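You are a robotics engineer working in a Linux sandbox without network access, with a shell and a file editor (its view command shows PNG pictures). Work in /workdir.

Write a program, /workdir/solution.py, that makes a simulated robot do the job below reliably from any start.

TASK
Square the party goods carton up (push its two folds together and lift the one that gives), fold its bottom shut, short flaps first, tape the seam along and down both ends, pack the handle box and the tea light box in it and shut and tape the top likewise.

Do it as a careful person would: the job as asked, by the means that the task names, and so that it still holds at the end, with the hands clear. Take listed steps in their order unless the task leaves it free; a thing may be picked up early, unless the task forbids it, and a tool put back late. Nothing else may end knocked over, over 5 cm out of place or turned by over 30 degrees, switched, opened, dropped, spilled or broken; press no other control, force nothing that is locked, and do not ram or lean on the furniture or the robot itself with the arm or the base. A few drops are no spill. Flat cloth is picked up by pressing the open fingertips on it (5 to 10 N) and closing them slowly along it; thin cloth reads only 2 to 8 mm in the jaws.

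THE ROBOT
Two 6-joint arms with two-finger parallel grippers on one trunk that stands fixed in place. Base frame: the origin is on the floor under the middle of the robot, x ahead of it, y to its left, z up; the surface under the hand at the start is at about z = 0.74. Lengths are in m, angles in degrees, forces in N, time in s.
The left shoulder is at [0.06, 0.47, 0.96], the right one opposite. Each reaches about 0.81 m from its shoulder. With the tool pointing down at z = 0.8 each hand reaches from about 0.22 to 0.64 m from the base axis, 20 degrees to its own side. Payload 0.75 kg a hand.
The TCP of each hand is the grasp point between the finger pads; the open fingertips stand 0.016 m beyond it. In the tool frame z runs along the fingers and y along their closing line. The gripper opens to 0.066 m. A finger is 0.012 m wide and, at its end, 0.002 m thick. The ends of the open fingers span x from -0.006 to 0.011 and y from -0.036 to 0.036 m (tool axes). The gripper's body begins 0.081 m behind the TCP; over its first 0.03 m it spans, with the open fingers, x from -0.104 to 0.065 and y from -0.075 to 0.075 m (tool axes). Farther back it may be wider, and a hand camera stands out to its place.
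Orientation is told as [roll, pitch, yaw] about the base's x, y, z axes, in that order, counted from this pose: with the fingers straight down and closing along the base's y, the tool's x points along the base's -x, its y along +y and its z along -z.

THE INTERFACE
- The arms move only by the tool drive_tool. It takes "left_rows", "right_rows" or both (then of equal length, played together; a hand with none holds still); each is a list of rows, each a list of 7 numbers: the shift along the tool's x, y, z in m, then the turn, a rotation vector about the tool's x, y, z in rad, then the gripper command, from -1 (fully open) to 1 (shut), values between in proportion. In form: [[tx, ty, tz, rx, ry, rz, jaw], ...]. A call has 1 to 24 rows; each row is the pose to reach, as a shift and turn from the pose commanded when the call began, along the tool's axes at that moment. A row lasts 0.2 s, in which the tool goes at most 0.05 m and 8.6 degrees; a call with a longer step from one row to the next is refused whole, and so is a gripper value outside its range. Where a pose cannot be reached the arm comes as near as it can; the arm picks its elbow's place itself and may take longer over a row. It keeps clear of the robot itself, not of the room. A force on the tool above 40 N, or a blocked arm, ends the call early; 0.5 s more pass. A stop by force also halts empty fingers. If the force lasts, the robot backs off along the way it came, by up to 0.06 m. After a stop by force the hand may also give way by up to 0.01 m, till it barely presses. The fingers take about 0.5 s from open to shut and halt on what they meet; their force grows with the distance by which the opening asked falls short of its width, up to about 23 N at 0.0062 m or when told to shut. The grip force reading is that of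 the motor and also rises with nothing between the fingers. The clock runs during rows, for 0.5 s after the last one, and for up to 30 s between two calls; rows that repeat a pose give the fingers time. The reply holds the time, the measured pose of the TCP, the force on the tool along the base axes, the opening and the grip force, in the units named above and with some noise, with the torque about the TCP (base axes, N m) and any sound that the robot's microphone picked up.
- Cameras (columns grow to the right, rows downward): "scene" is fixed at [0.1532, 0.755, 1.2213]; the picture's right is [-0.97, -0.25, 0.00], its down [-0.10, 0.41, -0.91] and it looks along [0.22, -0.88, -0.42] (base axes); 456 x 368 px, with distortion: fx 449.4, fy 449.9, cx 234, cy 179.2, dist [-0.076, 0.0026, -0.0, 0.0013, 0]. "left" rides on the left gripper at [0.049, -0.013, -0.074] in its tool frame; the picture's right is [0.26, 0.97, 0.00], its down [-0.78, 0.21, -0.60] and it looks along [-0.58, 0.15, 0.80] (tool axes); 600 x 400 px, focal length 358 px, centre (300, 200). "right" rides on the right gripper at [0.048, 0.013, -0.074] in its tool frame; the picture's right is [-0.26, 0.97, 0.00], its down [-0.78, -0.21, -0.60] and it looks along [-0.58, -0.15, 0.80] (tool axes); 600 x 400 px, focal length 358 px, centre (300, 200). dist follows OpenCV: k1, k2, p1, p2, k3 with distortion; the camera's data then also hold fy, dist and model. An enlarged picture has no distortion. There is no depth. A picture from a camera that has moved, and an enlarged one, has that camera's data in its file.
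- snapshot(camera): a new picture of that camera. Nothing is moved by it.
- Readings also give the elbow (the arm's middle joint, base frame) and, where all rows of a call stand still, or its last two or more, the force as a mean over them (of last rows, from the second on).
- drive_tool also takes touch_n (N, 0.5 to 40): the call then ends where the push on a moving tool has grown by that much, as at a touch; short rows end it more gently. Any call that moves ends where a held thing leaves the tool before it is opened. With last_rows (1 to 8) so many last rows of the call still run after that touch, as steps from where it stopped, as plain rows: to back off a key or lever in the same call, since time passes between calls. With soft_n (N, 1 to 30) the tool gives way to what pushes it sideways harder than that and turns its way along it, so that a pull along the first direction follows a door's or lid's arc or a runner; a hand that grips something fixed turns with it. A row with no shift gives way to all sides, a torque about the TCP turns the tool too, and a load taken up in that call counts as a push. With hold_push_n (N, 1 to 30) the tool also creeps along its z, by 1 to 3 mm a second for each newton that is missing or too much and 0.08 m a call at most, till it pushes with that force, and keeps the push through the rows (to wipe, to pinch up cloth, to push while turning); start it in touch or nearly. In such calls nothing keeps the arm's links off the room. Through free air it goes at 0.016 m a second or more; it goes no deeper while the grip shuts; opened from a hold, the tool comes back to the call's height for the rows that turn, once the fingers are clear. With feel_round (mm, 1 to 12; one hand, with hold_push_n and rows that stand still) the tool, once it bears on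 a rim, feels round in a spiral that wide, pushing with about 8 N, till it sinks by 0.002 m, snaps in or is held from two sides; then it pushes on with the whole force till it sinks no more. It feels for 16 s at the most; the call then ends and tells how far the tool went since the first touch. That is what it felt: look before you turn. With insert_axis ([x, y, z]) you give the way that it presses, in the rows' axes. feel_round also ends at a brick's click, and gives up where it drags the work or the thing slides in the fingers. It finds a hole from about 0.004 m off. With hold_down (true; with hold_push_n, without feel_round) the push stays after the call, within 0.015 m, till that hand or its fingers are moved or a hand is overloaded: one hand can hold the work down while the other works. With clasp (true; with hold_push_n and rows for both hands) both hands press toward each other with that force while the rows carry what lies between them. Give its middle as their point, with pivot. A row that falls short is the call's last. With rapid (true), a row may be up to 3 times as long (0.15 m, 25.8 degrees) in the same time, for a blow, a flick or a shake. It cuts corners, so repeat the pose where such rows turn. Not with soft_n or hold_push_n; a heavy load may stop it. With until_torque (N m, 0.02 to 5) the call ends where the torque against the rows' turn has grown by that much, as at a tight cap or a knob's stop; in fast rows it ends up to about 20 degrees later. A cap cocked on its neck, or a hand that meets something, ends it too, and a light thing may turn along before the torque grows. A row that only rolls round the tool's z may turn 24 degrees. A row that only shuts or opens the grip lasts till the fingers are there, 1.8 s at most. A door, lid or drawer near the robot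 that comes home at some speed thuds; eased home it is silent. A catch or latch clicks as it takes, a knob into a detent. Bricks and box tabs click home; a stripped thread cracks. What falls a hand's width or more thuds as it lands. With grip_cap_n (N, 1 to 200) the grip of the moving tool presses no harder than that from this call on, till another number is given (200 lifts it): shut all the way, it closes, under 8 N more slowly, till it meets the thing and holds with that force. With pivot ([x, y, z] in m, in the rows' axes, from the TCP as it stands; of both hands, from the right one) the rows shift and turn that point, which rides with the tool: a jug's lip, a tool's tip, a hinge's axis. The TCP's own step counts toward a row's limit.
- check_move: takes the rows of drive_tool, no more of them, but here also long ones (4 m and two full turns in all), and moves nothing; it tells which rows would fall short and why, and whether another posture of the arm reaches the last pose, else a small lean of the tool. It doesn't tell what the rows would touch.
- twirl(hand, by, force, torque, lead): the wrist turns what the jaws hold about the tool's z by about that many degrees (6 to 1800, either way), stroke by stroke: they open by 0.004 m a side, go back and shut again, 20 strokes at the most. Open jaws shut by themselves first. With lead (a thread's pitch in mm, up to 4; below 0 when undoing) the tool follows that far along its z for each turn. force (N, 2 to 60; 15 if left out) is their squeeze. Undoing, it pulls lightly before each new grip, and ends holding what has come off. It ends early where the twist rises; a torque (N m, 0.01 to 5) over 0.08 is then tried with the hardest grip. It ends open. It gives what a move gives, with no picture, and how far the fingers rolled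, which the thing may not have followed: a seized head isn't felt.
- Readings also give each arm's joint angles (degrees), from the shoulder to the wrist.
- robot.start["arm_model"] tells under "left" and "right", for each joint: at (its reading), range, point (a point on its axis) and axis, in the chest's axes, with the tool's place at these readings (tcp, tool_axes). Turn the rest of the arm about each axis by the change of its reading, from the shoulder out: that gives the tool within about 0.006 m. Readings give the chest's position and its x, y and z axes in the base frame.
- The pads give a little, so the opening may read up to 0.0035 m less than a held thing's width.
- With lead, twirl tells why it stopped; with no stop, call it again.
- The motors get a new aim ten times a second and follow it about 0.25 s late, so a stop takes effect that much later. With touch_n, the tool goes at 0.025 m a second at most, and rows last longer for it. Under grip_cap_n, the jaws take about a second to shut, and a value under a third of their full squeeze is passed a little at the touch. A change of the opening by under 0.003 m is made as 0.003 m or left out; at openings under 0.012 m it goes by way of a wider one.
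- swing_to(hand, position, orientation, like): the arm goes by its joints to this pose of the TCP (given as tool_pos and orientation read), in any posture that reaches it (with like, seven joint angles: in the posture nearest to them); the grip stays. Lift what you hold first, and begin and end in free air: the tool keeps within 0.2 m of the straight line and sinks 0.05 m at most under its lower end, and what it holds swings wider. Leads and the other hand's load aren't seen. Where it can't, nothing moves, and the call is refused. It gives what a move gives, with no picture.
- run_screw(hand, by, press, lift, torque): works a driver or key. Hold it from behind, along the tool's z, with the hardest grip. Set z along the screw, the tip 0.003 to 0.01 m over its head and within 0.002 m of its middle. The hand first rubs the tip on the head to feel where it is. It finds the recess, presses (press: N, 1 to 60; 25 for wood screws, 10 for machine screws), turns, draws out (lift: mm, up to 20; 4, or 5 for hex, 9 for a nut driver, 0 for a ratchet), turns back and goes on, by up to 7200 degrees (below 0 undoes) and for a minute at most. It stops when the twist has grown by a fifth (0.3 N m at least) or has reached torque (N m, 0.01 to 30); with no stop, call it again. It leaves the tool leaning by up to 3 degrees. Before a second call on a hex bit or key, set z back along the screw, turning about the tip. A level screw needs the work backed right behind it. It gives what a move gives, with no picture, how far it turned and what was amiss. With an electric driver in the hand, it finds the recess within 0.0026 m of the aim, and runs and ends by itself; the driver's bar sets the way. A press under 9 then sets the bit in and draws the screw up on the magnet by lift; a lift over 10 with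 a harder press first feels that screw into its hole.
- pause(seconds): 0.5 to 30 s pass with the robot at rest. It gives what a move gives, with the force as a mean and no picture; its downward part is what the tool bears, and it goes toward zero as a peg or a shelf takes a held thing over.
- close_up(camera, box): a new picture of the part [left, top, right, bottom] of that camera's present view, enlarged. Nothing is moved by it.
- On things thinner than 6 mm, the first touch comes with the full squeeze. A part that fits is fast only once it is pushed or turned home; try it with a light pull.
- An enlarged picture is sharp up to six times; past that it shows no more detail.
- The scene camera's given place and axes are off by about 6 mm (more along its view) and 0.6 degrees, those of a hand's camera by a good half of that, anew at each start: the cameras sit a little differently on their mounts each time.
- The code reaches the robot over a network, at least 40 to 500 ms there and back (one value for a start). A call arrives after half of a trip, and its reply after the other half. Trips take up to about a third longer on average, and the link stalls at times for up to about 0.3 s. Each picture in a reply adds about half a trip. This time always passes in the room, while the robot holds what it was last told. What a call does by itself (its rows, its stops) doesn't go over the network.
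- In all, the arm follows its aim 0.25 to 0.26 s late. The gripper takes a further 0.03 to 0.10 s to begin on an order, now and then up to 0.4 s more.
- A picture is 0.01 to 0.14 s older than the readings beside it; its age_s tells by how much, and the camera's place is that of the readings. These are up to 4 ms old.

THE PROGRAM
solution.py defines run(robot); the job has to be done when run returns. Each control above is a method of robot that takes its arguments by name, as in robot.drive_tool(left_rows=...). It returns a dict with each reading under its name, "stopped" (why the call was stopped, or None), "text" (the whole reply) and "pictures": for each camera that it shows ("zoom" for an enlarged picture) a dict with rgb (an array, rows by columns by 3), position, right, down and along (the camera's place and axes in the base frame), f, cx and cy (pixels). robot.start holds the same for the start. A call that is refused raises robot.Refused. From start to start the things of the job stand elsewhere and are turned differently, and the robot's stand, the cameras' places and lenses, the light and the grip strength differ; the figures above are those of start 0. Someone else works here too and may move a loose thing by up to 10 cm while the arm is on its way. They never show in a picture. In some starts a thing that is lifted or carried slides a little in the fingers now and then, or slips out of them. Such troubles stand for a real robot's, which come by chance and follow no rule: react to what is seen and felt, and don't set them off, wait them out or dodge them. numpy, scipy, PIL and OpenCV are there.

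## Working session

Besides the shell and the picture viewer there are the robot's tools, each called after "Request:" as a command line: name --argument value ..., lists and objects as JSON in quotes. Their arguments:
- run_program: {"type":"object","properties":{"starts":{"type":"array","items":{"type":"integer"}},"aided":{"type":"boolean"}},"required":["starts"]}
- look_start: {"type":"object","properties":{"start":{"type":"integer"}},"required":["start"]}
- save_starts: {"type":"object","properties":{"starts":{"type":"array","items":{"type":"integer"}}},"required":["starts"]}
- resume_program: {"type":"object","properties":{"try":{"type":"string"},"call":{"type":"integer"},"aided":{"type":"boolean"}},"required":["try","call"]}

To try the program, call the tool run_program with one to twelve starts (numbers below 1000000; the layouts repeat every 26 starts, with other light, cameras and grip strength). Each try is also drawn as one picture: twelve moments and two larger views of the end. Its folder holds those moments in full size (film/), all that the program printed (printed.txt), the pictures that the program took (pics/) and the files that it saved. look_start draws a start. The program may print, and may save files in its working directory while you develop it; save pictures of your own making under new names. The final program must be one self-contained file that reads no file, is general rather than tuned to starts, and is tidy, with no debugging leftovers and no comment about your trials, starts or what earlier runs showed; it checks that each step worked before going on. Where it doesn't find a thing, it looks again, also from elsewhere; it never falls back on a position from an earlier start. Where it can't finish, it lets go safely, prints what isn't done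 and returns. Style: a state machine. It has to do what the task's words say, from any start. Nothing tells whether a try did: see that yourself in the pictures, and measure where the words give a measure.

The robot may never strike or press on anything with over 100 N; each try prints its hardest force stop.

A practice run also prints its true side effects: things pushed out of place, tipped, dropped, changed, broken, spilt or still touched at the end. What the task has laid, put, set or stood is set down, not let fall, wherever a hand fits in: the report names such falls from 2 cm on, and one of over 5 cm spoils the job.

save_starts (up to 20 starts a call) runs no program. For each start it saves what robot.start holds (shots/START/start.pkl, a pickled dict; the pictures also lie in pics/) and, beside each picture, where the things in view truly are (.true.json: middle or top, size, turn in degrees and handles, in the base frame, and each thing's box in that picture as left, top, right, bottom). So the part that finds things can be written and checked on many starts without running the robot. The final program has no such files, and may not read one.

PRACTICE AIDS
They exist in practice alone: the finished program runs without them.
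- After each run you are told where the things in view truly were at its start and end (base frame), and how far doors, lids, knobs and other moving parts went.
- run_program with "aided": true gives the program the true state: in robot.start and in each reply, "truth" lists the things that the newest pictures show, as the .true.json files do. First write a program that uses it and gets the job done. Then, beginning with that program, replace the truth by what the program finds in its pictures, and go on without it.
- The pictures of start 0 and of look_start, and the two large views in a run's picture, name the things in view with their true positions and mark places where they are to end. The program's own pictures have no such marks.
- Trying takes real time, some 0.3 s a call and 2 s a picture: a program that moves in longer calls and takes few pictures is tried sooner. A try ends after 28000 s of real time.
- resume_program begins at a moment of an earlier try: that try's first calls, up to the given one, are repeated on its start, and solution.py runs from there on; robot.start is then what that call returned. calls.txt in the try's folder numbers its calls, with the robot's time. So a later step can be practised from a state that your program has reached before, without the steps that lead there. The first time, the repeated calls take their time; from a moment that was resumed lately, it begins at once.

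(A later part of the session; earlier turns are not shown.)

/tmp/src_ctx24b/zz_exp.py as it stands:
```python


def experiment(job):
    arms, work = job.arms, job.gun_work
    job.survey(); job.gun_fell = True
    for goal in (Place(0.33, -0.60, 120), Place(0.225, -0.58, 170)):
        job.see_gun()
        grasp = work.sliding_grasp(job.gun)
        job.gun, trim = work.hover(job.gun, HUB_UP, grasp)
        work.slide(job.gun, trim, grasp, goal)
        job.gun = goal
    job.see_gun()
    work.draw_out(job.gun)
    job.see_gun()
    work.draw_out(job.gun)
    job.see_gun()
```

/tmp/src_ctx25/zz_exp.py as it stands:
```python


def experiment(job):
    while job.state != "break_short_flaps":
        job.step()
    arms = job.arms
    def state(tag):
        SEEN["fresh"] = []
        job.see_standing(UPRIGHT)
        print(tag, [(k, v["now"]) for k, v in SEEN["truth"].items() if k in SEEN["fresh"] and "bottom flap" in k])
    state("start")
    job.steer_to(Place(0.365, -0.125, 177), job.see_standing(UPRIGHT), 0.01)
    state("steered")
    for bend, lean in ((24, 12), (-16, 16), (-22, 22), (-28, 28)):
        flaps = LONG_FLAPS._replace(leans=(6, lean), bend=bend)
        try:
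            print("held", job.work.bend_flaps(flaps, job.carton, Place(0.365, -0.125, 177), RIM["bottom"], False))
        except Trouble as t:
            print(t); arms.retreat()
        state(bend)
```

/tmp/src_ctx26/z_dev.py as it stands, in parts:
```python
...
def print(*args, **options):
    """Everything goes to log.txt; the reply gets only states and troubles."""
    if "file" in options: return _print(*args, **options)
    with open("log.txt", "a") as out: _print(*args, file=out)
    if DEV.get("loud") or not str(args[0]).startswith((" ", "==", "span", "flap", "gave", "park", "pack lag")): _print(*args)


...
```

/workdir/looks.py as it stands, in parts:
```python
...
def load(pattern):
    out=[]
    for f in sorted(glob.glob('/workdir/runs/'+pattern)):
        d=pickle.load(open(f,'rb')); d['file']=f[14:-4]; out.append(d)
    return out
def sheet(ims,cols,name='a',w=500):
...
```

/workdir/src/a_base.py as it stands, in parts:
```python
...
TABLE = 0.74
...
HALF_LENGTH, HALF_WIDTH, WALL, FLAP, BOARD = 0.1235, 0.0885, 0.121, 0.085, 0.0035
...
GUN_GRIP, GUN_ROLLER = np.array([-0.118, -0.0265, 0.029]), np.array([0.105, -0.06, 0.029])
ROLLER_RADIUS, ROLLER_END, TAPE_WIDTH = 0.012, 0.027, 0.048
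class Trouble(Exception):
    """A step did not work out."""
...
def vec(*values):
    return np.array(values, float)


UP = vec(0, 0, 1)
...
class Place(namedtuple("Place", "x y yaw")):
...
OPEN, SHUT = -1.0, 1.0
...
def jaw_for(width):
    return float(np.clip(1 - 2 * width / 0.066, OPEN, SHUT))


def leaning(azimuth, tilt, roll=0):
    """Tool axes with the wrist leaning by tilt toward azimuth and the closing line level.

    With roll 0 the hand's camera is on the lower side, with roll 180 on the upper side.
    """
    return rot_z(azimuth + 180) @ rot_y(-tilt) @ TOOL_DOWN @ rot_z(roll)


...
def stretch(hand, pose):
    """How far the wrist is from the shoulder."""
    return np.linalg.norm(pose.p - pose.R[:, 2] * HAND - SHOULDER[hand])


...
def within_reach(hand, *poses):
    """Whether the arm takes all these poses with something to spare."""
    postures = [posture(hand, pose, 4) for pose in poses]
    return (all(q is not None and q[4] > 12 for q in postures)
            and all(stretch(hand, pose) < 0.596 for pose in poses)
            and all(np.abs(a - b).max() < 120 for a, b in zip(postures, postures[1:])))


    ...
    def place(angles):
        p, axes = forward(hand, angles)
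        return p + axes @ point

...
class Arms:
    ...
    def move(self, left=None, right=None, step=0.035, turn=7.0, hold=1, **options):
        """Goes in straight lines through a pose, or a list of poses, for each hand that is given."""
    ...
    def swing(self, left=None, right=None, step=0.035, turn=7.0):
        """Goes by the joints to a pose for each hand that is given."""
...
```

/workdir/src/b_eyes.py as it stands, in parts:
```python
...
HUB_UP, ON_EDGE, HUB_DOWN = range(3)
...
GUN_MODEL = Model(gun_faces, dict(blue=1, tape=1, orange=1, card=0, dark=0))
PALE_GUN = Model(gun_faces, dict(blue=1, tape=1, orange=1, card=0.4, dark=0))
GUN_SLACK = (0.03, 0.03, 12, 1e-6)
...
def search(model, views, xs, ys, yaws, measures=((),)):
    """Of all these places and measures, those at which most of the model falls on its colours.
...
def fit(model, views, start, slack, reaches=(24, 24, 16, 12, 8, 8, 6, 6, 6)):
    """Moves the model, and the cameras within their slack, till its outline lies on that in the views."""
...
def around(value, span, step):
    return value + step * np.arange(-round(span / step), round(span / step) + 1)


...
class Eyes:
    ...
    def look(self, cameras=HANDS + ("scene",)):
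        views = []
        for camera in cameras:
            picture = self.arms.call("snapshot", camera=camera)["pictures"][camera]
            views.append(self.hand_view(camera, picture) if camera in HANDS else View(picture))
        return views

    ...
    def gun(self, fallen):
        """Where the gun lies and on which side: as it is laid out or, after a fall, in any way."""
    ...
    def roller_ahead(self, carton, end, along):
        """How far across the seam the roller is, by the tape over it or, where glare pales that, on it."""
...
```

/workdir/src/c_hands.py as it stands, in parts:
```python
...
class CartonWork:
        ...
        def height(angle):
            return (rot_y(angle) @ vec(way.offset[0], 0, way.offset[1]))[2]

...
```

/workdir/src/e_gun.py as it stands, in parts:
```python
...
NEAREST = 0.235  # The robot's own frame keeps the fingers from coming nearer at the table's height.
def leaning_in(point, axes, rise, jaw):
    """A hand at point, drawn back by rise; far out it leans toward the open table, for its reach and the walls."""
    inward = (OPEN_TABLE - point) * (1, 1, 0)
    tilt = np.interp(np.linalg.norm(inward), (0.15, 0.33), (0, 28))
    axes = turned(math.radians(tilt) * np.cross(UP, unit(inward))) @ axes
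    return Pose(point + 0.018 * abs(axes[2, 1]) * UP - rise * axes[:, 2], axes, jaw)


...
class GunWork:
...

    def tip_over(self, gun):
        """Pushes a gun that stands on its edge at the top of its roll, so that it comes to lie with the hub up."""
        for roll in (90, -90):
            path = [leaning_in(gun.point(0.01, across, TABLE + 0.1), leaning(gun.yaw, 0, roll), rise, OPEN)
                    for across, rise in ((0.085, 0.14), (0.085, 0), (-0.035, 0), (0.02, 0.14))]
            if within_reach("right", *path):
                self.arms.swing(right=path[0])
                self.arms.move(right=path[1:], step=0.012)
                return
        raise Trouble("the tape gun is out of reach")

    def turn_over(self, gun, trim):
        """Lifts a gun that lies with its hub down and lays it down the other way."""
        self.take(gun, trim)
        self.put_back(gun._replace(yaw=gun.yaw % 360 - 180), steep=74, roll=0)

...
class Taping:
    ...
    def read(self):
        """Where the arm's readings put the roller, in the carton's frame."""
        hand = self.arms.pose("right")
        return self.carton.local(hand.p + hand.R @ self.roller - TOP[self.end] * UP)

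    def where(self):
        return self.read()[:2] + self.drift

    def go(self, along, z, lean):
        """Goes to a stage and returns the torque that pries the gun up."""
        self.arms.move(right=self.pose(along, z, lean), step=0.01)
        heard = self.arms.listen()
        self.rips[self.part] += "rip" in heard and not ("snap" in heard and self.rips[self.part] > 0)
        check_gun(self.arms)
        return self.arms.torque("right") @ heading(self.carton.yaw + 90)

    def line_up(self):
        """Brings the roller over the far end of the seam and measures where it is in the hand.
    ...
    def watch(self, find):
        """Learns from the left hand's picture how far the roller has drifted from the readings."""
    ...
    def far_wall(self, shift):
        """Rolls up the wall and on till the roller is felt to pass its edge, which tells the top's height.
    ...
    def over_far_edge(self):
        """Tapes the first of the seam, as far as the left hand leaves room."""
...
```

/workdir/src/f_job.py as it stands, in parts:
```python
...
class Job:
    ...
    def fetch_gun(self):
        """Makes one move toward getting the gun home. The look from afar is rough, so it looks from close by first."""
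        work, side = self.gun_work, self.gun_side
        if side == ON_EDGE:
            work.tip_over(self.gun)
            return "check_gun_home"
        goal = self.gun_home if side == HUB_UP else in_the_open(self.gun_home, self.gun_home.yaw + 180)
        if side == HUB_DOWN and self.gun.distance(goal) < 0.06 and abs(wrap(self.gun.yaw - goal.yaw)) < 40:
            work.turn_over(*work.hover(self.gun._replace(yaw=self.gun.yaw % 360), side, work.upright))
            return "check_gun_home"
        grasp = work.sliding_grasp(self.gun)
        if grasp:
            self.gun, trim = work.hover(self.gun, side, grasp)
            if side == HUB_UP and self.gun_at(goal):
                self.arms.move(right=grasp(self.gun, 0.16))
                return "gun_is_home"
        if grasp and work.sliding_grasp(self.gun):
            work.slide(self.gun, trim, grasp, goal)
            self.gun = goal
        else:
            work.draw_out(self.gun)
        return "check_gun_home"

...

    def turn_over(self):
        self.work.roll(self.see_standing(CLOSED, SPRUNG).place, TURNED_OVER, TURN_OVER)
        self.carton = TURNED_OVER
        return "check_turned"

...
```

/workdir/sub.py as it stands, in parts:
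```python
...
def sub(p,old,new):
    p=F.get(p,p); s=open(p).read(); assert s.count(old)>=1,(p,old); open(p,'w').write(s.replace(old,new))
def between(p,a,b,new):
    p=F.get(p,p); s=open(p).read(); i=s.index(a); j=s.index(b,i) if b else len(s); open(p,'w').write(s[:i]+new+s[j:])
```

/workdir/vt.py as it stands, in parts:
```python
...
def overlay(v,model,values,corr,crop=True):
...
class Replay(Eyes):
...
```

```bash
cd /workdir; cat src/zz_exp.py; cat build.py; sed -n 95,181p src/z_dev.py; for s in 0 5 17 3; do ls runs/148_start$s | grep "^at_" | head -8 | tr '\n' ' '; echo; done; grep -v "^$" runs/148_start0/log.txt | head -50 | cut -c1-170
```

```text
def flaps_now(arms):
    t = {x["name"].replace("party goods ", ""): x for x in arms.call("snapshot", camera="scene").get("truth") or []}
    return str([(k[7:12], v["now"]) for k, v in sorted(t.items()) if k in ("carton back bottom flap", "carton front bottom flap", "carton back top flap")]) + str(t.get("carton back wall", {}).get("centre"))


def experiment(job):
    global spy
    spy = lambda arms, camera=None: flaps_now(arms) if arms.tip("left")[2] < 1.03 else ""
    while job.state not in ("take_gun", "recover"):
        job.step()
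"""python3 build.py [final] [k=v ...]"""
import sys,glob
args=sys.argv[1:]
parts=sorted(glob.glob('/workdir/src/[a-y]_*.py'))
s=''.join(open(p).read() for p in parts)
if 'final' in args:
    s=''.join(l for l in s.splitlines(True) if not l.rstrip().endswith('# DEV'))
else:
    dev={a.split('=')[0]:eval(a.split('=',1)[1]) for a in args}
    s+='\n\nDEV = %r\n'%dev+open('/workdir/src/z_dev.py').read()
    if dev.get('exp'): s+=open('/workdir/src/zz_exp.py').read()
open('/workdir/solution.py','w').write(s)
_drive = Arms.drive
def _traced(self, rows, options):
    try:
        _drive(self, rows, options)
    finally:
        where = [f for f in traceback.extract_stack() if f.filename.endswith("solution.py") and f.name not in ("run", "drive", "move", "_traced", "both", "swing", "settle", "grip", "go", "_go", "press")][-1]
        f = lambda v, k=1: "(" + " ".join("%.0f" % (x * k) for x in v) + ")"
        heard = " ".join(line[6:] for line in self.readings["text"].splitlines() if line.startswith("heard"))
        with open("trace.txt", "a") as out:
            print("[%d] %s:%d" % (self.count, where.name, where.lineno), *["%s %s d%s F%s w%.0f" % (h[0], f(self.tip(h), 1e3), f(self.tip(h) - rows[h][-1].p - rows[h][-1].R @ TIP, 1e3), f(self.readings[h + "_wrist_force"]), self.width(h) * 1e3) for h in rows], self.readings["stopped"] or "", heard, spy(self), file=out)
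Arms.drive = _traced
_plain_go = Taping.go
def _go(self, along, z, lean):
    torque = _plain_go(self, along, z, lean); arms = self.arms; hand = arms.pose("right"); carton = self.carton
    heard = " ".join(line[6:] for line in arms.readings["text"].splitlines() if line.startswith("heard")); true = ""
    if DEV.get("roller"):
        SEEN["fresh"] = []; arms.call("snapshot", camera="right"); arms.call("snapshot", camera=DEV["roller"])
        if true_middle(): SEEN["middle"] = true_middle()._replace(yaw=carton.yaw + wrap(true_middle().yaw - carton.yaw, 180))
        carton = SEEN.get("middle", carton)
        g = SEEN["truth"]["blue tape gun"]; d = carton.local(vec(*g["handles"][0])) - carton.local(true_roller(hand))
        true = "true" + "*" * ("middle" in SEEN) + mm(carton.local(true_roller(hand) - TOP[self.end] * UP)) + " lean %.0f" % math.degrees(math.atan2(d[0], d[2])) + " C" + show(carton) + " F" + mm(arms.force("right") @ rot_z(carton.yaw) / 1e3)
    print("[%d]" % arms.count, mm((along, z, lean / 1e3)), "side %.0f" % (self.trim[1] * 1e3), "read", mm(self.read()), "est", mm(self.where()), true, "T%.2f" % torque, "w%.1f" % (arms.width("right") * 1e3), heard, file=open("tape.txt", "a"))
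    return torque
Taping.go = _go


def plain(v):
    if isinstance(v, (Place, Pose, Grasp)): return ("@", type(v).__name__, tuple(v))
    if isinstance(v, Taping): return ("#", data(v))
    if type(v) is dict: return {plain(k): plain(x) for k, x in v.items()}
    if type(v) is tuple: return tuple(plain(x) for x in v)
    return v


def unplain(v, job=None):
    if isinstance(v, tuple) and v and isinstance(v[0], str) and v[0] == "@": return globals()[v[1]](*v[2])
    if isinstance(v, tuple) and v and isinstance(v[0], str) and v[0] == "#":
        t = Taping(job.arms, job.eyes, None, None, None); vars(t).update(unplain(v[1])); return t
    if type(v) is dict: return {unplain(k): unplain(x, job) for k, x in v.items()}
    if type(v) is tuple: return tuple(unplain(x, job) for x in v)
    return v


def data(o):
    return {k: plain(v) for k, v in vars(o).items() if k not in ("robot", "readings", "arms", "eyes", "work", "box_work", "gun_work")}


_init = Trouble.__init__
def _where(self, *args):
    _init(self, *args)
    if not isinstance(self, Unseen): print("   !!", args, [(f.name, f.lineno) for f in traceback.extract_stack() if f.filename.endswith("solution.py") and not f.name.startswith("_") and f.name not in ("run", "step", "move", "both")])
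Trouble.__init__ = _where
_print = print
def print(*args, **options):
    """Everything goes to log.txt; the reply gets only states and troubles."""
    if "file" in options: return _print(*args, **options)
    with open("log.txt", "a") as out: _print(*args, file=out)
    if DEV.get("loud") or not str(args[0]).startswith((" ", "==", "span", "flap", "gave", "park", "pack lag")): _print(*args)


def run(robot):
    job = Job(robot)
    parts = dict(job=job, work=job.work, arms=job.arms, eyes=job.eyes, gun=job.gun_work, box=job.box_work)
    if DEV.get("resume"):
        import glob
        saved = pickle.load(open(glob.glob("/workdir/runs/%s*/at_%03d_*.pkl" % DEV["resume"])[0], "rb"))
        for k, o in parts.items(): vars(o).update(unplain(saved.get(k, {}), job))
        vars(job).pop("creasings", None); job.state = DEV.get("state", saved["state"]); vars(job).pop("to_pack", None); job.done |= set(DEV.get("done", ()))
        if job.taping: job.rips[job.taping.end] = job.taping.rips
        for k in ("short", "long"):
            for e in RIM:
                if job.bends[e, k]: job.bends[e, dict(short=SHORT_FLAPS, long=LONG_FLAPS)[k].wall] = 4
        job.arms.call("pause", seconds=0.5)
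    if DEV.get("exp"):
        return experiment(job)
    count = troubles = 0
    while job.state and count < DEV.get("states", 150):
        count += 1
        print("== [%d] %s %s t=%.0f" % (job.arms.count, job.end, job.state, job.arms.readings["time_s"]))
        pickle.dump(dict(state=job.state, **{k: data(o) for k, o in parts.items()}), open("at_%03d_%s.pkl" % (job.arms.count, job.state), "wb"))
        if job.state == DEV.get("until") and count > 1: break
        if job.state == "recover":
            for h in HANDS: print("  ", h, job.arms.pose(h).p, job.arms.readings[h + "_joint angles"], job.arms.readings[h + "_wrist_force"], job.arms.width(h))
            troubles += 1
            if troubles > DEV.get("troubles", 2): break
        job.step()
    print("END", job.end, job.state, [step for step in STEPS if step not in job.done])
at_024_recover.pkl at_027_check_gun_home.pkl at_039_fetch_gun.pkl at_042_check_gun_home.pkl at_063_fetch_gun.pkl at_066_check_gun_home.pkl at_100_fetch_gun.pkl at_103_check_gun_home.pkl 
at_029_recover.pkl at_035_check_gun_home.pkl at_047_fetch_gun.pkl at_051_check_gun_home.pkl at_076_fetch_gun.pkl at_079_check_gun_home.pkl at_082_fetch_gun.pkl at_103_check_gun_home.pkl 
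at_026_recover.pkl at_030_check_gun_home.pkl at_033_fetch_gun.pkl at_036_check_gun_home.pkl at_042_fetch_gun.pkl at_057_check_gun_home.pkl at_060_gun_is_home.pkl at_080_recover.pkl 
at_026_recover.pkl at_031_check_gun_home.pkl at_037_fetch_gun.pkl at_040_check_gun_home.pkl at_043_fetch_gun.pkl at_048_recover.pkl at_054_check_gun_home.pkl at_057_fetch_gun.pkl 
   [3] gun side 0 (405 -620 12.9) sup 0.70
   [6] gun side 0 (406 -627 12.7) sup 0.74
   [9] gun_below (414 -619 9.5)err(6 1 -3.5) tilt 0 sup 0.93 0.93
   !! ('stopped in row 12 (right hand): the held thing left the tool',) [('experiment', 2522), ('drive', 315)]
dropped 0
== [24] recover t=60
== [27] check_gun_home t=65
   [30] gun side 1 (471 -698 105.4) sup 0.30 0.57 0.67
   [33] gun UNSEEN sup 0.40 0.47 0.57
   [36] gun UNSEEN sup 0.35 0.35 0.64
   [39] gun UNSEEN sup 0.29 0.33 0.43
== [39] fetch_gun t=101
== [42] check_gun_home t=123
   [45] gun UNSEEN sup 0.37 0.45 0.50
   [48] gun UNSEEN sup 0.48 0.52 0.53
   [51] gun UNSEEN sup 0.31 0.33 0.46
   [54] gun side 1 (503 -710 102.1)err(10 -75 -38.9) tilt 90 sup 0.52 0.60 0.76
   [57] gun UNSEEN sup 0.34 0.41 0.47
   [60] gun UNSEEN sup 0.37 0.53 0.63
   [63] gun UNSEEN sup 0.33 0.35 0.44
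== [63] fetch_gun t=194
== [66] check_gun_home t=216
   [69] gun UNSEEN sup 0.35 0.38 0.47
   [72] gun UNSEEN sup 0.50 0.51 0.60
   [75] gun UNSEEN sup 0.31 0.31 0.44
   [78] gun UNSEEN sup 0.60 0.72 0.75
   [81] gun UNSEEN sup 0.39 0.56 0.58
   [84] gun UNSEEN sup 0.60 0.73 0.76
   [88] gun UNSEEN sup 0.30 0.54 0.60
   [91] gun side 1 (483 -661 106.2) sup 0.40 0.56 0.61
   [94] gun UNSEEN sup 0.39 0.40 0.44
   [97] gun UNSEEN sup 0.34 0.37 0.63
   [100] gun UNSEEN sup 0.28 0.39 0.43
== [100] fetch_gun t=332
== [103] check_gun_home t=354
   [106] gun UNSEEN sup 0.51 0.52 0.55
   [109] gun side 1 (525 -673 107.4) sup 0.36 0.44 0.61
== [109] fetch_gun t=369
== [112] check_gun_home t=389
   [115] gun side 1 (617 -815 -75.0)err(68 -200 154.0) tilt 90 sup 0.38 0.48 0.62
   [118] gun side 1 (550 -616 118.9)err(0 -1 -12.1) tilt 90 sup 0.38 0.40 0.71
== [118] fetch_gun t=403
== [121] check_gun_home t=424
   [124] gun UNSEEN sup 0.28 0.31 0.31
   [127] gun UNSEEN sup 0.32 0.36 0.53
   [130] gun UNSEEN sup 0.38 0.38 0.51
   [133] gun UNSEEN sup 0.37 0.44 0.44
   [136] gun UNSEEN sup 0.48 0.48 0.50
   [139] gun UNSEEN sup 0.47 0.65 0.72
   [143] gun UNSEEN sup 0.33 0.34 0.36
```

```bash
cd /workdir; cp -r src /tmp/src_ctx27; ls runs/169_start246 | grep "at_2.._tape_far"; ls runs/169_start239 | grep "tape_far"; python3 - <<'E'
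from sub import *
between('e','    @staticmethod\n    def sliding_grasp','    def draw_out','''    @staticmethod
    def sliding_grasp(gun, side):
        """The way for the hand to take a lying gun's handle close to the roll, but clear of the plate, if any."""
        for roll in (0, 180):
            def grasp(place, rise, jaw=OPEN, roll=roll):
                point = place.point(-0.1 if side == HUB_UP else -0.128, GUN_GRIP[1], TABLE + GUN_GRIP[2])
                return leaning_in(point, leaning(place.yaw + 180, 0, roll), rise, jaw)

            poses = [grasp(gun._replace(yaw=gun.yaw + doubt), rise) for doubt in (-8, 8) for rise in (0, 0.16)]
            if within_reach("right", *poses) and grasp(gun, 0).p[0] > NEAREST:
                return grasp
        return None

''')
E
sed -n 80,100p src/e_gun.py; cat sub.py
```

```text
at_218_tape_far_end.pkl
at_1051_tape_far_end.pkl
at_262_tape_far_end.pkl
at_592_tape_far_end.pkl
at_743_tape_far_end.pkl
at_901_tape_far_end.pkl
                return grasp
        return None

    def draw_out(self, gun):
        """Presses on the roll of a gun whose handle is out of reach and draws it toward the open table."""
        arms = self.arms
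        start = vec(max(gun.x, NEAREST + 0.012), gun.y, TABLE + 2 * GUN_GRIP[2] + TIP[2])
        way = 0.12 * unit((OPEN_TABLE - start) * (1, 1, 0))

        def finger(share, rise):
            return shifted(leaning_in(start + share * way, leaning(0, 0, 90), 0, SHUT), rise * UP)

        if start[0] - gun.x > 0.045 or not within_reach("right", finger(0, 0.1), finger(0, 0), finger(1, 0.1)):
            raise Trouble("the tape gun is out of reach")
        arms.swing(right=finger(0, 0.1))
        arms.move(right=finger(0, 0.03))
        for rise in np.arange(0.012, -0.04, -0.004):
            arms.move(right=finger(0, rise), step=0.01)
            if arms.force("right")[2] > 15:
                break
        arms.move(right=[finger(share, rise - 0.003 * share) for share in np.linspace(0, 1, 7)], step=0.012)
import os; os.chdir('/workdir')
F=dict(a='src/a_base.py',b='src/b_eyes.py',c='src/c_hands.py',d='src/d_boxes.py',e='src/e_gun.py',f='src/f_job.py',z='src/z_dev.py')
def sub(p,old,new):
    p=F.get(p,p); s=open(p).read(); assert s.count(old)>=1,(p,old); open(p,'w').write(s.replace(old,new))
def between(p,a,b,new):
    p=F.get(p,p); s=open(p).read(); i=s.index(a); j=s.index(b,i) if b else len(s); open(p,'w').write(s[:i]+new+s[j:])
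```

```bash
cd /workdir; python3 - <<'E'
from sub import *
sub('f','work.sliding_grasp(self.gun)','work.sliding_grasp(self.gun, side)')
between('e','    def tip_over','    def turn_over','''    def tip_over(self, gun):
        """Pushes a gun that stands on its edge at the top of its roll, so that it comes to lie with the hub up.

        The push rises as the roll does, for fingers that rub it downward make it slide instead.
        """
        for roll in (90, -90):
            path = [leaning_in(gun.point(0, across, TABLE + z), leaning(gun.yaw, 0, roll), rise, jaw_for(0.024))
                    for across, z, rise in ((0.068, 0.074, 0.15), (0.068, 0.074, 0), (-0.045, 0.137, 0), (0, 0.137, 0.1))]
            if within_reach("right", *path):
                self.arms.swing(right=path[0])
                self.arms.move(right=path[1:], step=0.012)
                return
        raise Trouble("the tape gun is out of reach")

''')
E
python3 build.py "resume=('148_start5',35)" "until='gun_is_home'" states=14 troubles=4 loud=1; python3 -c "import solution"; grep -v "^$" runs/148_start5/log.txt | sed -n 4,24p | cut -c1-140
```

```text
dropped 3
== [29] recover t=68
== [35] check_gun_home t=80
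   [38] gun UNSEEN sup 0.39 0.43 0.45
   [41] gun UNSEEN sup 0.31 0.46 0.59
   [44] gun side 1 (376 -494 -22.7)err(-12 -15 -1.7) tilt 88 sup 0.59 0.65 0.78
   [47] gun side 1 (279 -340 63.1)err(-108 139 84.1) tilt 88 sup 0.37 0.48 0.63
== [47] fetch_gun t=116
== [51] check_gun_home t=140
   [55] gun UNSEEN sup 0.36 0.36 0.50
   [58] gun UNSEEN sup 0.37 0.45 0.51
   [61] gun UNSEEN sup 0.41 0.58 0.59
   [64] gun UNSEEN sup 0.24 0.45 0.53
   [67] gun side 1 (386 -502 -23.5)err(-2 -23 -2.5) tilt 88 sup 0.53 0.55 0.62
   [70] gun UNSEEN sup 0.35 0.41 0.58
   [73] gun UNSEEN sup 0.46 0.46 0.54
   [76] gun UNSEEN sup 0.32 0.43 0.51
== [76] fetch_gun t=224
== [79] check_gun_home t=245
   [82] gun side 0 (334 -548 -42.6) sup 0.39 0.45 0.63
== [82] fetch_gun t=250
```

Request:
resume_program --try "148_start5" --call 35 --aided true

```text
start 5: the program ran to its end; ended at 224 s after 65 calls; force stops 0; side effects: none; picture: runs/170_start5/film.png
truly, at the start (base frame, m): party goods carton middle [0.448, -0.249, 0.742], turned -111.0 degrees; handle box middle [0.389, 0.091, 0.759], turned -104.0 degrees; tea light box middle [0.527, 0.058, 0.758], turned -24.0 degrees; party goods carton back wall middle [0.385, -0.407, 0.752], turned to 178.0 degrees (shut 90.0, open 0.0); party goods carton back top flap middle [0.482, -0.445, 0.752], turned to 0.0 degrees (shut 90.0, open 0.0); party goods carton left bottom flap middle [0.367, -0.18, 0.749], turned to 0.0 degrees (shut 90.0, open 0.0); party goods carton back bottom flap middle [0.289, -0.369, 0.752], turned to 0.0 degrees (shut 90.0, open 0.0); party goods carton front bottom flap middle [0.351, -0.211, 0.742], turned to 0.0 degrees (shut 90.0, open 0.0); party goods carton front top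 flap middle [0.544, -0.287, 0.742], turned to 0.0 degrees (shut 90.0, open 0.0); party goods carton left wall middle [0.46, -0.216, 0.749], turned to 2.0 degrees (shut 90.0, open 0.0); party goods carton left top flap middle [0.553, -0.253, 0.749], turned to 0.0 degrees (shut 90.0, open 0.0); blue tape gun middle [0.398, -0.693, 0.769], turned 7.0 degrees; carton leaflet middle [0.752, -0.271, 0.873], turned -92.0 degrees
truly, at the end (base frame, m): party goods carton middle [0.474, -0.207, 0.742], turned -112.0 degrees; handle box middle [0.389, 0.091, 0.759], turned -104.0 degrees; party goods carton inside top [0.424, -0.186, 0.828], turned -112.0 degrees; tea light box middle [0.527, 0.058, 0.758], turned -24.0 degrees; party goods carton back bottom flap middle [0.314, -0.324, 0.751], turned to 0.4 degrees (shut 90.0, open 0.0); party goods carton right bottom flap middle [0.304, -0.358, 0.745], turned to -0.0 degrees (shut 90.0, open 0.0); party goods carton back wall middle [0.41, -0.364, 0.752], turned to 178.0 degrees (shut 90.0, open 0.0); party goods carton back top flap middle [0.506, -0.403, 0.751], turned to 0.2 degrees (shut 90.0, open 0.0); party goods carton front bottom flap middle [0.378, -0.167, 0.742], turned to 0.0 degrees (shut 90.0, open 0.0); party goods carton left bottom flap middle [0.395, -0.136, 0.748], turned to 0.3 degrees (shut 90.0, open 0.0); party goods carton left wall middle [0.487, -0.174, 0.749], turned to 2.0 degrees (shut 90.0, open 0.0)
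truly, parts that move: party goods carton back wall turns from 90 (shut) to 0 (open) degrees: 178 at the start, 178 to 178 on the way, 178 at the end; party goods carton back top flap turns from 90 (shut) to 0 (open) degrees: 0 at the start, 0 to 0.2 on the way, 0.2 at the end; party goods carton left bottom flap turns from 90 (shut) to 0 (open) degrees: 0 at the start, 0 to 0.3 on the way, 0.3 at the end; party goods carton back bottom flap turns from 90 (shut) to 0 (open) degrees: 0 at the start, 0 to 0.5 on the way, 0.4 at the end; party goods carton front bottom flap turns from 90 (shut) to 0 (open) degrees: 0 at the start, 0 to 0 on the way, 0 at the end; party goods carton front top flap turns from 90 (shut) to 0 (open) degrees: 0 at the start, 0 to 0.1 on the way, 0.1 at the end; party goods carton left wall turns from 90 (shut) to 0 (open) degrees: 2 at the start, 2 to 2 on the way, 2 at the end; party goods carton left top flap turns from 90 (shut) to 0 (open) degrees: 0 at the start, 0 to 0.3 on the way, 0.3 at the end
== [36] bottom check_gun_home t=81
   [39] gun UNSEEN sup 0.24 0.25 0.40
   [42] gun side 1 (356 -477 -13.0)err(-31 2 8.0) tilt 88 sup 0.28 0.28 0.52
   [45] gun UNSEEN sup 0.34 0.36 0.45
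   [48] gun UNSEEN sup 0.30 0.35 0.35
   [51] gun UNSEEN sup 0.30 0.31 0.44
   [54] gun UNSEEN sup 0.10 0.14 0.23
   [57] gun side 1 (284 -363 77.4)err(-104 116 98.4) tilt 88 sup 0.47 0.48 0.50
   [60] gun UNSEEN sup 0.12 0.12 0.17
   [63] gun UNSEEN sup 0.50 0.54 0.63
   [66] gun UNSEEN sup 0.18 0.21 0.25
   [70] gun UNSEEN sup 0.31 0.32 0.38
   [73] gun side 0 (394 -498 -45.3)err(6 -20 -24.3) tilt 88 sup 0.33 0.33 0.50
   [76] gun side 1 (364 -506 -17.5)err(-24 -27 3.5) tilt 88 sup 0.34 0.39 0.48
== [76] bottom fetch_gun t=159
== [79] bottom check_gun_home t=176
   [82] gun side 0 (358 -595 -41.0) sup 0.51 0.89 0.89
   [85] gun side 0 (356 -599 -40.7) sup 0.48 0.88 0.89
== [85] bottom fetch_gun t=186
   [89] gun_below (344 -603 -40.3)err(2 6 3.7) tilt 0 sup 0.80 0.80
== [97] bottom check_gun_home t=220
   [100] gun side 0 (440 -659 11.4) sup 0.57 0.80 0.85
== [100] bottom gun_is_home t=224
END bottom gun_is_home ['square the carton up', 'fold the bottom shut', 'tape the bottom', 'pack the handle box', 'pack the tea light box', 'fold the top shut', 'tape the top', 'put the tape gun back']
```

```bash
cd /workdir; cat > src/zz_exp.py <<'E'


def experiment(job):
    taping = job.taping
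    taping.line_up()
    print("roller", taping.roller, "trim", taping.trim)
    for z, lean in ((-0.054, -5), (-0.054, -10), (-0.07, -10), (-0.038, -3)):
        pose = taping.pose(-0.1, z, lean)
        print("tilt", z, lean, round(math.degrees(math.asin(-pose.R[:, 1] @ -UP)), 1), round(stretch("right", pose), 3))
    taping.far_wall(0)
    print(dict(taping.rips))
E
python3 build.py "resume=('169_start246',218)" exp=1 loud=1 "roller='scene'"; python3 -c "import solution"
cat > /tmp/g3.py <<'E'
import sys; sys.path.insert(0,'/workdir')
from vt import *
ims=[]
for pat,guess in (('169_start250/look_671_gun.pkl',(0.45,-0.655,0)),('169_start250/look_674_gun.pkl',(0.45,-0.655,0)),('169_start250/look_683_gun.pkl',(0.42,-0.69,-25)),('169_start250/look_695_gun.pkl',(0.32,-0.778,-40))):
  for d in load(pat):
    r=Replay(d); views=r.look(("right","scene"))
    for model in (GUN_MODEL,PALE_GUN):
        s=search(model,views[:1],around(guess[0],0.05,0.005),around(guess[1],0.05,0.005),around(guess[2],25,4),[(1,)])
        f=fit(model,views[:1],s,vec(*GUN_SLACK)); print(d['file'],s.round(3),f.values.round(3),round(f.support,2),f.edges)
        ims.append((overlay(views[0],model,f.values,f.corrections[0]),d['file']))
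sheet(ims,4,'a',400)
E
python3 /tmp/g3.py; grep -n "^def search" -A28 src/b_eyes.py
```

```text
169_start250/look_671_gun [ 0.45  -0.665  0.     1.   ] [ 0.452 -0.656 -0.102  1.   ] 0.72 [np.int64(153)]
169_start250/look_671_gun [ 0.45  -0.665  0.     1.   ] [ 0.446 -0.654  2.304  1.   ] 0.62 [np.int64(155)]
169_start250/look_674_gun [ 0.45  -0.655  0.     1.   ] [ 0.461 -0.657 -0.965  1.   ] 0.77 [np.int64(154)]
169_start250/look_674_gun [ 0.45  -0.655  0.     1.   ] [ 0.452 -0.652  0.94   1.   ] 0.63 [np.int64(157)]
169_start250/look_683_gun [  0.42   -0.705 -25.      1.   ] [  0.416  -0.69  -22.515   1.   ] 0.76 [np.int64(178)]
169_start250/look_683_gun [  0.42   -0.705 -25.      1.   ] [  0.416  -0.69  -22.305   1.   ] 0.75 [np.int64(179)]
169_start250/look_695_gun [  0.33   -0.813 -44.      1.   ] [  0.323  -0.785 -40.599   1.   ] 0.76 [np.int64(147)]
169_start250/look_695_gun [  0.33   -0.813 -44.      1.   ] [  0.322  -0.779 -40.287   1.   ] 0.75 [np.int64(152)]
204:def search(model, views, xs, ys, yaws, measures=((),)):
205-    """Of all these places and measures, those at which most of the model falls on its colours.
206-
207-    A hand's camera is allowed to see the model somewhat off, as far as it may be turned.
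208-    """
209-    step, middle = xs[1] - xs[0], vec(xs.mean(), ys.mean(), TABLE)
210-    maps, allowances = [], []
211-    for view in views:
212-        distance = np.linalg.norm(middle - view.position)
213-        maps.append(cv2.GaussianBlur(view.evidence(model.colours), (0, 0),
214-                                     0.3 * step * view.focal[0] / distance))
215-        offsets = np.mgrid[-6:7, -6:7] * step / (view.slack[0] * distance + view.slack[3])
216-        allowances.append(-0.03 * (offsets ** 2).sum(axis=0))
217-    shifts = np.stack(np.meshgrid(xs, ys, [0], indexing="ij"), axis=-1)
218-    random, best = np.random.default_rng(0), (-np.inf, None)
219-    for own in measures:
220-        faces = np.array(model.faces(*own))
221-        ends = np.cumsum(np.linalg.norm(np.cross(faces[:, 1], faces[:, 2]), axis=1))
222-        points = spots(faces, np.searchsorted(ends, np.linspace(0, ends[-1], 200)), random.beta(0.7, 0.7, (200, 2)))
223-        for yaw in yaws:
224-            cloud = shifts + points @ rot_z(yaw).T
225-            scores = sum(ndimage.grey_dilation(sample(image, view.project(cloud)).mean(axis=2), structure=allowance)
226-                         for view, image, allowance in zip(views, maps, allowances))
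227-            if scores.max() > best[0]:
228-                best = scores.max(), vec(*shifts.reshape(-1, 3)[scores.argmax(), :2], yaw, *own)
229-    return best[1]
230-
231-
232-def aim(view, faces, evidence):
```

View /workdir/view/a.png

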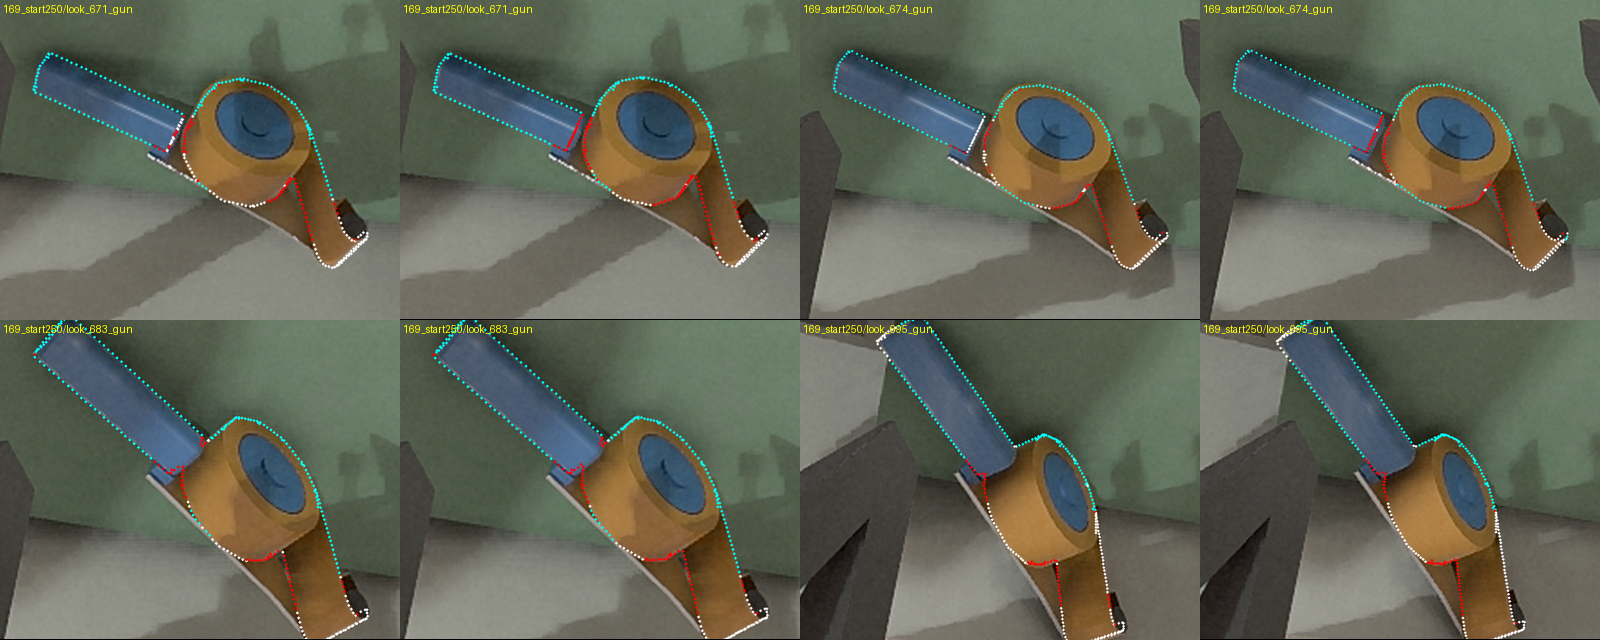

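Request:
resume_program --try "169_start246" --call 218 --aided true

```text
start 246: the program ran to its end; ended at 440 s after 43 calls; force stops 0; side effects: parcel back bottom is still touched; parcel front bottom is still touched; tape gun is still touched; picture: runs/171_start246/film.png
truly, at the start (base frame, m): party goods carton middle [0.38, -0.13, 0.742], turned -90.0 degrees; handle box middle [0.262, 0.162, 0.759], turned 89.0 degrees; party goods carton inside top [0.325, -0.13, 0.828], turned -90.0 degrees; tea light box middle [0.448, 0.176, 0.758], turned -83.0 degrees; party goods carton back top flap middle [0.484, -0.3, 0.752], turned to 0.0 degrees (shut 90.0, open 0.0); party goods carton back wall middle [0.38, -0.3, 0.752], turned to 178.0 degrees (shut 90.0, open 0.0); party goods carton front top flap middle [0.484, -0.13, 0.742], turned to 0.0 degrees (shut 90.0, open 0.0); party goods carton back bottom flap middle [0.276, -0.3, 0.752], turned to 0.0 degrees (shut 90.0, open 0.0); party goods carton left top flap middle [0.48, -0.095, 0.749], turned to 0.0 degrees (shut 90.0, open 0.0); party goods carton left wall middle [0.38, -0.095, 0.749], turned to 2.0 degrees (shut 90.0, open 0.0); carton leaflet middle [0.764, -0.235, 0.873], turned -90.0 degrees; party goods carton left bottom flap middle [0.28, -0.095, 0.749], turned to 0.0 degrees (shut 90.0, open 0.0); party goods carton front bottom flap middle [0.276, -0.13, 0.742], turned to 0.0 degrees (shut 90.0, open 0.0); blue tape gun middle [0.404, -0.601, 0.769], turned 10.0 degrees
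truly, at the end (base frame, m): party goods carton middle [0.345, -0.216, 0.886], turned -17.0 degrees; handle box middle [0.581, 0.217, 0.759], turned 178.0 degrees; party goods carton inside top [0.371, -0.133, 0.941], turned -17.0 degrees; tea light box middle [0.365, 0.215, 0.758], turned -3.0 degrees; party goods carton left bottom flap middle [0.298, -0.112, 0.94], turned to 93.5 degrees (shut 90.0, open 0.0); party goods carton left wall middle [0.257, -0.098, 0.886], turned to 87.8 degrees (shut 90.0, open 0.0); party goods carton back bottom flap middle [0.389, -0.093, 0.949], turned to 87.6 degrees (shut 90.0, open 0.0); party goods carton front bottom flap middle [0.358, -0.174, 0.947], turned to 90.4 degrees (shut 90.0, open 0.0); blue tape gun middle [0.463, -0.164, 1.114], turned -18.0 degrees; party goods carton back wall middle [0.402, -0.052, 0.886], turned to 92.2 degrees (shut 90.0, open 0.0)
truly, parts that move: party goods carton back top flap turns from 90 (shut) to 0 (open) degrees: 0 at the start, -3.9 to 4.7 on the way, -3.5 at the end; party goods carton back wall turns from 90 (shut) to 0 (open) degrees: 178 at the start, 52 to 178 on the way, 92.2 at the end; party goods carton front top flap turns from 90 (shut) to 0 (open) degrees: 0 at the start, -1.4 to 5.3 on the way, 5.1 at the end; party goods carton back bottom flap turns from 90 (shut) to 0 (open) degrees: 0 at the start, -8.5 to 90.3 on the way, 87.6 at the end; party goods carton left top flap turns from 90 (shut) to 0 (open) degrees: 0 at the start, 0 to 0 on the way, 0 at the end; party goods carton left wall turns from 90 (shut) to 0 (open) degrees: 2 at the start, 2 to 128 on the way, 87.8 at the end; party goods carton left bottom flap turns from 90 (shut) to 0 (open) degrees: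 0 at the start, 0 to 166.4 on the way, 93.5 at the end; party goods carton front bottom flap turns from 90 (shut) to 0 (open) degrees: 0 at the start, -8.2 to 90.4 on the way, 90.4 at the end
      seam -3 -1.8 0.11
   [222] roller (371 -141 162.5) at (-158 28 963) hand (115 43 212) sup 0.55 0.53 0.38 0.84
      seam -5 -0.9 0.11
   [224] roller (371 -141 162.5) at (-164 -1 965) hand (115 42 213) sup 0.61 0.51 0.41 0.88
roller [0.1148 0.0425 0.2125] trim [-0.0025 -0.0031  0.0094]
tilt -0.054 -5 -5.0 0.571
tilt -0.054 -10 0.0 0.59
tilt -0.07 -10 0.0 0.58
tilt -0.038 -3 -7.0 0.573
      band 1.44
   [231] roller_ahead (-157 0) true (-139 3) sup 
      band 1.41
   [235] roller_ahead (-136 -5) true (-135 2) sup 
      band 1.39
   [239] roller_ahead (-136 -5) true (-136 1) sup 
      band 1.36
   [243] roller_ahead (-136 -3) true (-136 3) sup 
      band 1.35
   [247] roller_ahead (-136 -2) true (-137 5) sup 
      band 1.37
   [251] roller_ahead (-136 -2) true (-136 5) sup 
      band 1.46
   [255] roller_ahead (-136 1) true (-135 9) sup 
{'far': 2}
```

```bash
cd /workdir; cut -c1-175 runs/171_start246/tape.txt; python3 - <<'E'
from vt import *
ims=[]
import glob
from PIL import Image
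fs=sorted(glob.glob('runs/171_start246/pics/*'))
print([f.split('/')[-1] for f in fs if f.endswith('png')][:40])
E
```

```text
[227] (-166 25 11) side -3 read (-164 1 29) est (-164 1) true*(-143 2 34) lean 6 C(374 -134 163.0) F(8 11 -15) T-0.02 w22.6 
[230] (-156 -54 3) side -3 read (-157 1 -46) est (-157 1) true*(-139 3 -39) lean -1 C(374 -134 163.0) F(1 -1 -2) T-0.14 w22.6 
[234] (-102 -54 -5) side -16 read (-122 -1 -48) est (-122 -1) true*(-135 2 -43) lean 0 C(374 -134 163.0) F(8 10 -13) T0.91 w22.1 
[238] (-101 -38 -3) side -13 read (-121 1 -47) est (-121 -3) true*(-136 1 -42) lean 2 C(374 -134 163.0) F(-13 -8 -1) T0.55 w22.1 
[242] (-96 -38 -3) side -9 read (-118 4 -44) est (-118 -2) true*(-136 3 -39) lean 3 C(374 -134 163.0) F(-16 -12 4) T0.54 w22.1 
[246] (-91 -38 -3) side -6 read (-113 7 -44) est (-113 0) true*(-135 5 -38) lean 3 C(374 -134 163.0) F(-16 -11 5) T0.55 w22.6 
[250] (-86 -22 0) side -5 read (-111 9 -27) est (-111 -0) true*(-136 5 -20) lean 7 C(374 -134 163.0) F(-14 -11 3) T0.70 w22.6  rip
[254] (-83 -9 3) side -3 read (-111 12 -11) est (-111 1) true*(-135 9 -3) lean 11 C(374 -134 163.0) F(-12 -9 3) T0.77 w22.6 
[258] (-81 1 6) side -4 read (-102 9 4) est (-102 -2) true*(-96 5 14) lean 9 C(374 -134 163.0) F(-9 -6 6) T0.33 w22.6  rip
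[261] (-81 8 8) side -4 read (-84 -3 8) est (-84 -13) true*(-86 3 15) lean 8 C(374 -134 163.0) F(-7 -10 5) T-0.17 w21.6 
['263_left.png', '265_left.png', '267_right.png', '268_scene.png', '270_right.png', '271_scene.png', '272_left.png', '274_right.png', '275_scene.png', '276_left.png', '278_right.png', '279_scene.png', '280_left.png', '282_right.png', '283_scene.png', '284_left.png', '286_right.png', '287_scene.png', '288_left.png', '290_right.png', '291_scene.png', '292_left.png', '294_right.png', '295_scene.png', '296_left.png', '298_right.png', '299_scene.png', '301_right.png', '302_scene.png']
```

```bash
cd /workdir; python3 - <<'E'
from sub import *
between('e','    def far_wall','        self.wall_at = self.read()[0]','''    def far_wall(self, shift):
        """Rolls up the wall and on till the roller is felt to pass its edge, which tells the top's height.

        Down the wall the gun has to hang plumb, or its plate is in the way. The wrist has play, so the roller only
        presses once the hand aims well into the carton, and then the arm gives sideways. At the first touch the
        torque is mostly the joints' friction, so there the hand goes on till the tape is heard to stick.
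        """
        wall = -HALF_LENGTH - ROLLER_RADIUS

        def on_wall(carton, end, along):
            return vec(along, self.eyes.roller_ahead(carton, end, wall)[1])

        self.go(wall - 0.03, 0.025, 11)
        self.go(wall - 0.02, -0.062, 3)
        self.watch(self.eyes.roller_ahead)
        free, self.along = self.trim[1] + shift - self.where()[1], wall + 0.034
        self.trim[1] = free - 0.013
        for z, lean, firm in ((-0.064, -5, 1.2), (-0.046, -3, 0.62), (-0.028, 0, 0.6), (-0.012, 3, 0.55)):
            rips = self.rips["far"]
            for _ in range(6):
                torque = self.go(self.along, z, lean)
                self.watch(on_wall)
                off, stuck = self.where()[1] - shift, self.rips["far"] > rips
                self.trim[1] -= np.clip(0.8 * off, -0.012, 0.012)
                wanted = 0.95 if stuck else max(0.95, firm + 0.1)
                self.along = min(self.along + np.clip(0.012 * (wanted - torque), -0.008, 0.008), wall + 0.08)
                if (stuck or torque > firm) and abs(off) < 0.008:
                    break
''')
E
cat > src/zz_exp.py <<'E'


def experiment(job):
    taping = job.taping
    taping.line_up()
    taping.far_wall(0)
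    taping.over_far_edge()
    print(dict(taping.rips))
E
python3 build.py "resume=('169_start246',218)" exp=1 "roller='scene'"; python3 -c "import solution"
```

```text
(no output)
```

Request:
resume_program --try "169_start246" --call 218 --aided true

```text
start 246: the program ran to its end; ended at 462 s after 80 calls; force stops 0; side effects: parcel front bottom is still touched; tape gun is still touched; picture: runs/172_start246/film.png
truly, at the start (base frame, m): party goods carton middle [0.38, -0.13, 0.742], turned -90.0 degrees; handle box middle [0.262, 0.162, 0.759], turned 89.0 degrees; party goods carton inside top [0.325, -0.13, 0.828], turned -90.0 degrees; tea light box middle [0.448, 0.176, 0.758], turned -83.0 degrees; party goods carton back top flap middle [0.484, -0.3, 0.752], turned to 0.0 degrees (shut 90.0, open 0.0); party goods carton back wall middle [0.38, -0.3, 0.752], turned to 178.0 degrees (shut 90.0, open 0.0); party goods carton front top flap middle [0.484, -0.13, 0.742], turned to 0.0 degrees (shut 90.0, open 0.0); party goods carton back bottom flap middle [0.276, -0.3, 0.752], turned to 0.0 degrees (shut 90.0, open 0.0); party goods carton left top flap middle [0.48, -0.095, 0.749], turned to 0.0 degrees (shut 90.0, open 0.0); party goods carton left wall middle [0.38, -0.095, 0.749], turned to 2.0 degrees (shut 90.0, open 0.0); carton leaflet middle [0.764, -0.235, 0.873], turned -90.0 degrees; party goods carton left bottom flap middle [0.28, -0.095, 0.749], turned to 0.0 degrees (shut 90.0, open 0.0); party goods carton front bottom flap middle [0.276, -0.13, 0.742], turned to 0.0 degrees (shut 90.0, open 0.0); blue tape gun middle [0.404, -0.601, 0.769], turned 10.0 degrees
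truly, at the end (base frame, m): party goods carton middle [0.345, -0.216, 0.886], turned -17.0 degrees; handle box middle [0.581, 0.217, 0.759], turned 178.0 degrees; party goods carton inside top [0.371, -0.133, 0.941], turned -17.0 degrees; tea light box middle [0.365, 0.215, 0.758], turned -3.0 degrees; party goods carton left bottom flap middle [0.298, -0.112, 0.94], turned to 93.5 degrees (shut 90.0, open 0.0); party goods carton left wall middle [0.257, -0.098, 0.886], turned to 87.9 degrees (shut 90.0, open 0.0); party goods carton back bottom flap middle [0.389, -0.093, 0.947], turned to 90.1 degrees (shut 90.0, open 0.0); party goods carton front bottom flap middle [0.358, -0.175, 0.947], turned to 90.4 degrees (shut 90.0, open 0.0); blue tape gun middle [0.405, -0.144, 1.106], turned -18.0 degrees; party goods carton right bottom flap middle [0.449, -0.156, 0.942], turned to 91.0 degrees (shut 90.0, open 0.0)
truly, parts that move: party goods carton back top flap turns from 90 (shut) to 0 (open) degrees: 0 at the start, 0 to 0 on the way, 0 at the end; party goods carton back wall turns from 90 (shut) to 0 (open) degrees: 178 at the start, 92.1 to 178 on the way, 92.1 at the end; party goods carton front top flap turns from 90 (shut) to 0 (open) degrees: 0 at the start, 0 to 5.1 on the way, 5.1 at the end; party goods carton back bottom flap turns from 90 (shut) to 0 (open) degrees: 0 at the start, 0 to 90.1 on the way, 90.1 at the end; party goods carton left top flap turns from 90 (shut) to 0 (open) degrees: 0 at the start, 0 to 0 on the way, 0 at the end; party goods carton left wall turns from 90 (shut) to 0 (open) degrees: 2 at the start, 2 to 87.9 on the way, 87.9 at the end; party goods carton left bottom flap turns from 90 (shut) to 0 (open) degrees: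 0 at the start, 0 to 93.5 on the way, 93.5 at the end; party goods carton front bottom flap turns from 90 (shut) to 0 (open) degrees: 0 at the start, 0 to 90.4 on the way, 90.4 at the end
{'far': 4, 'top': 2}
```

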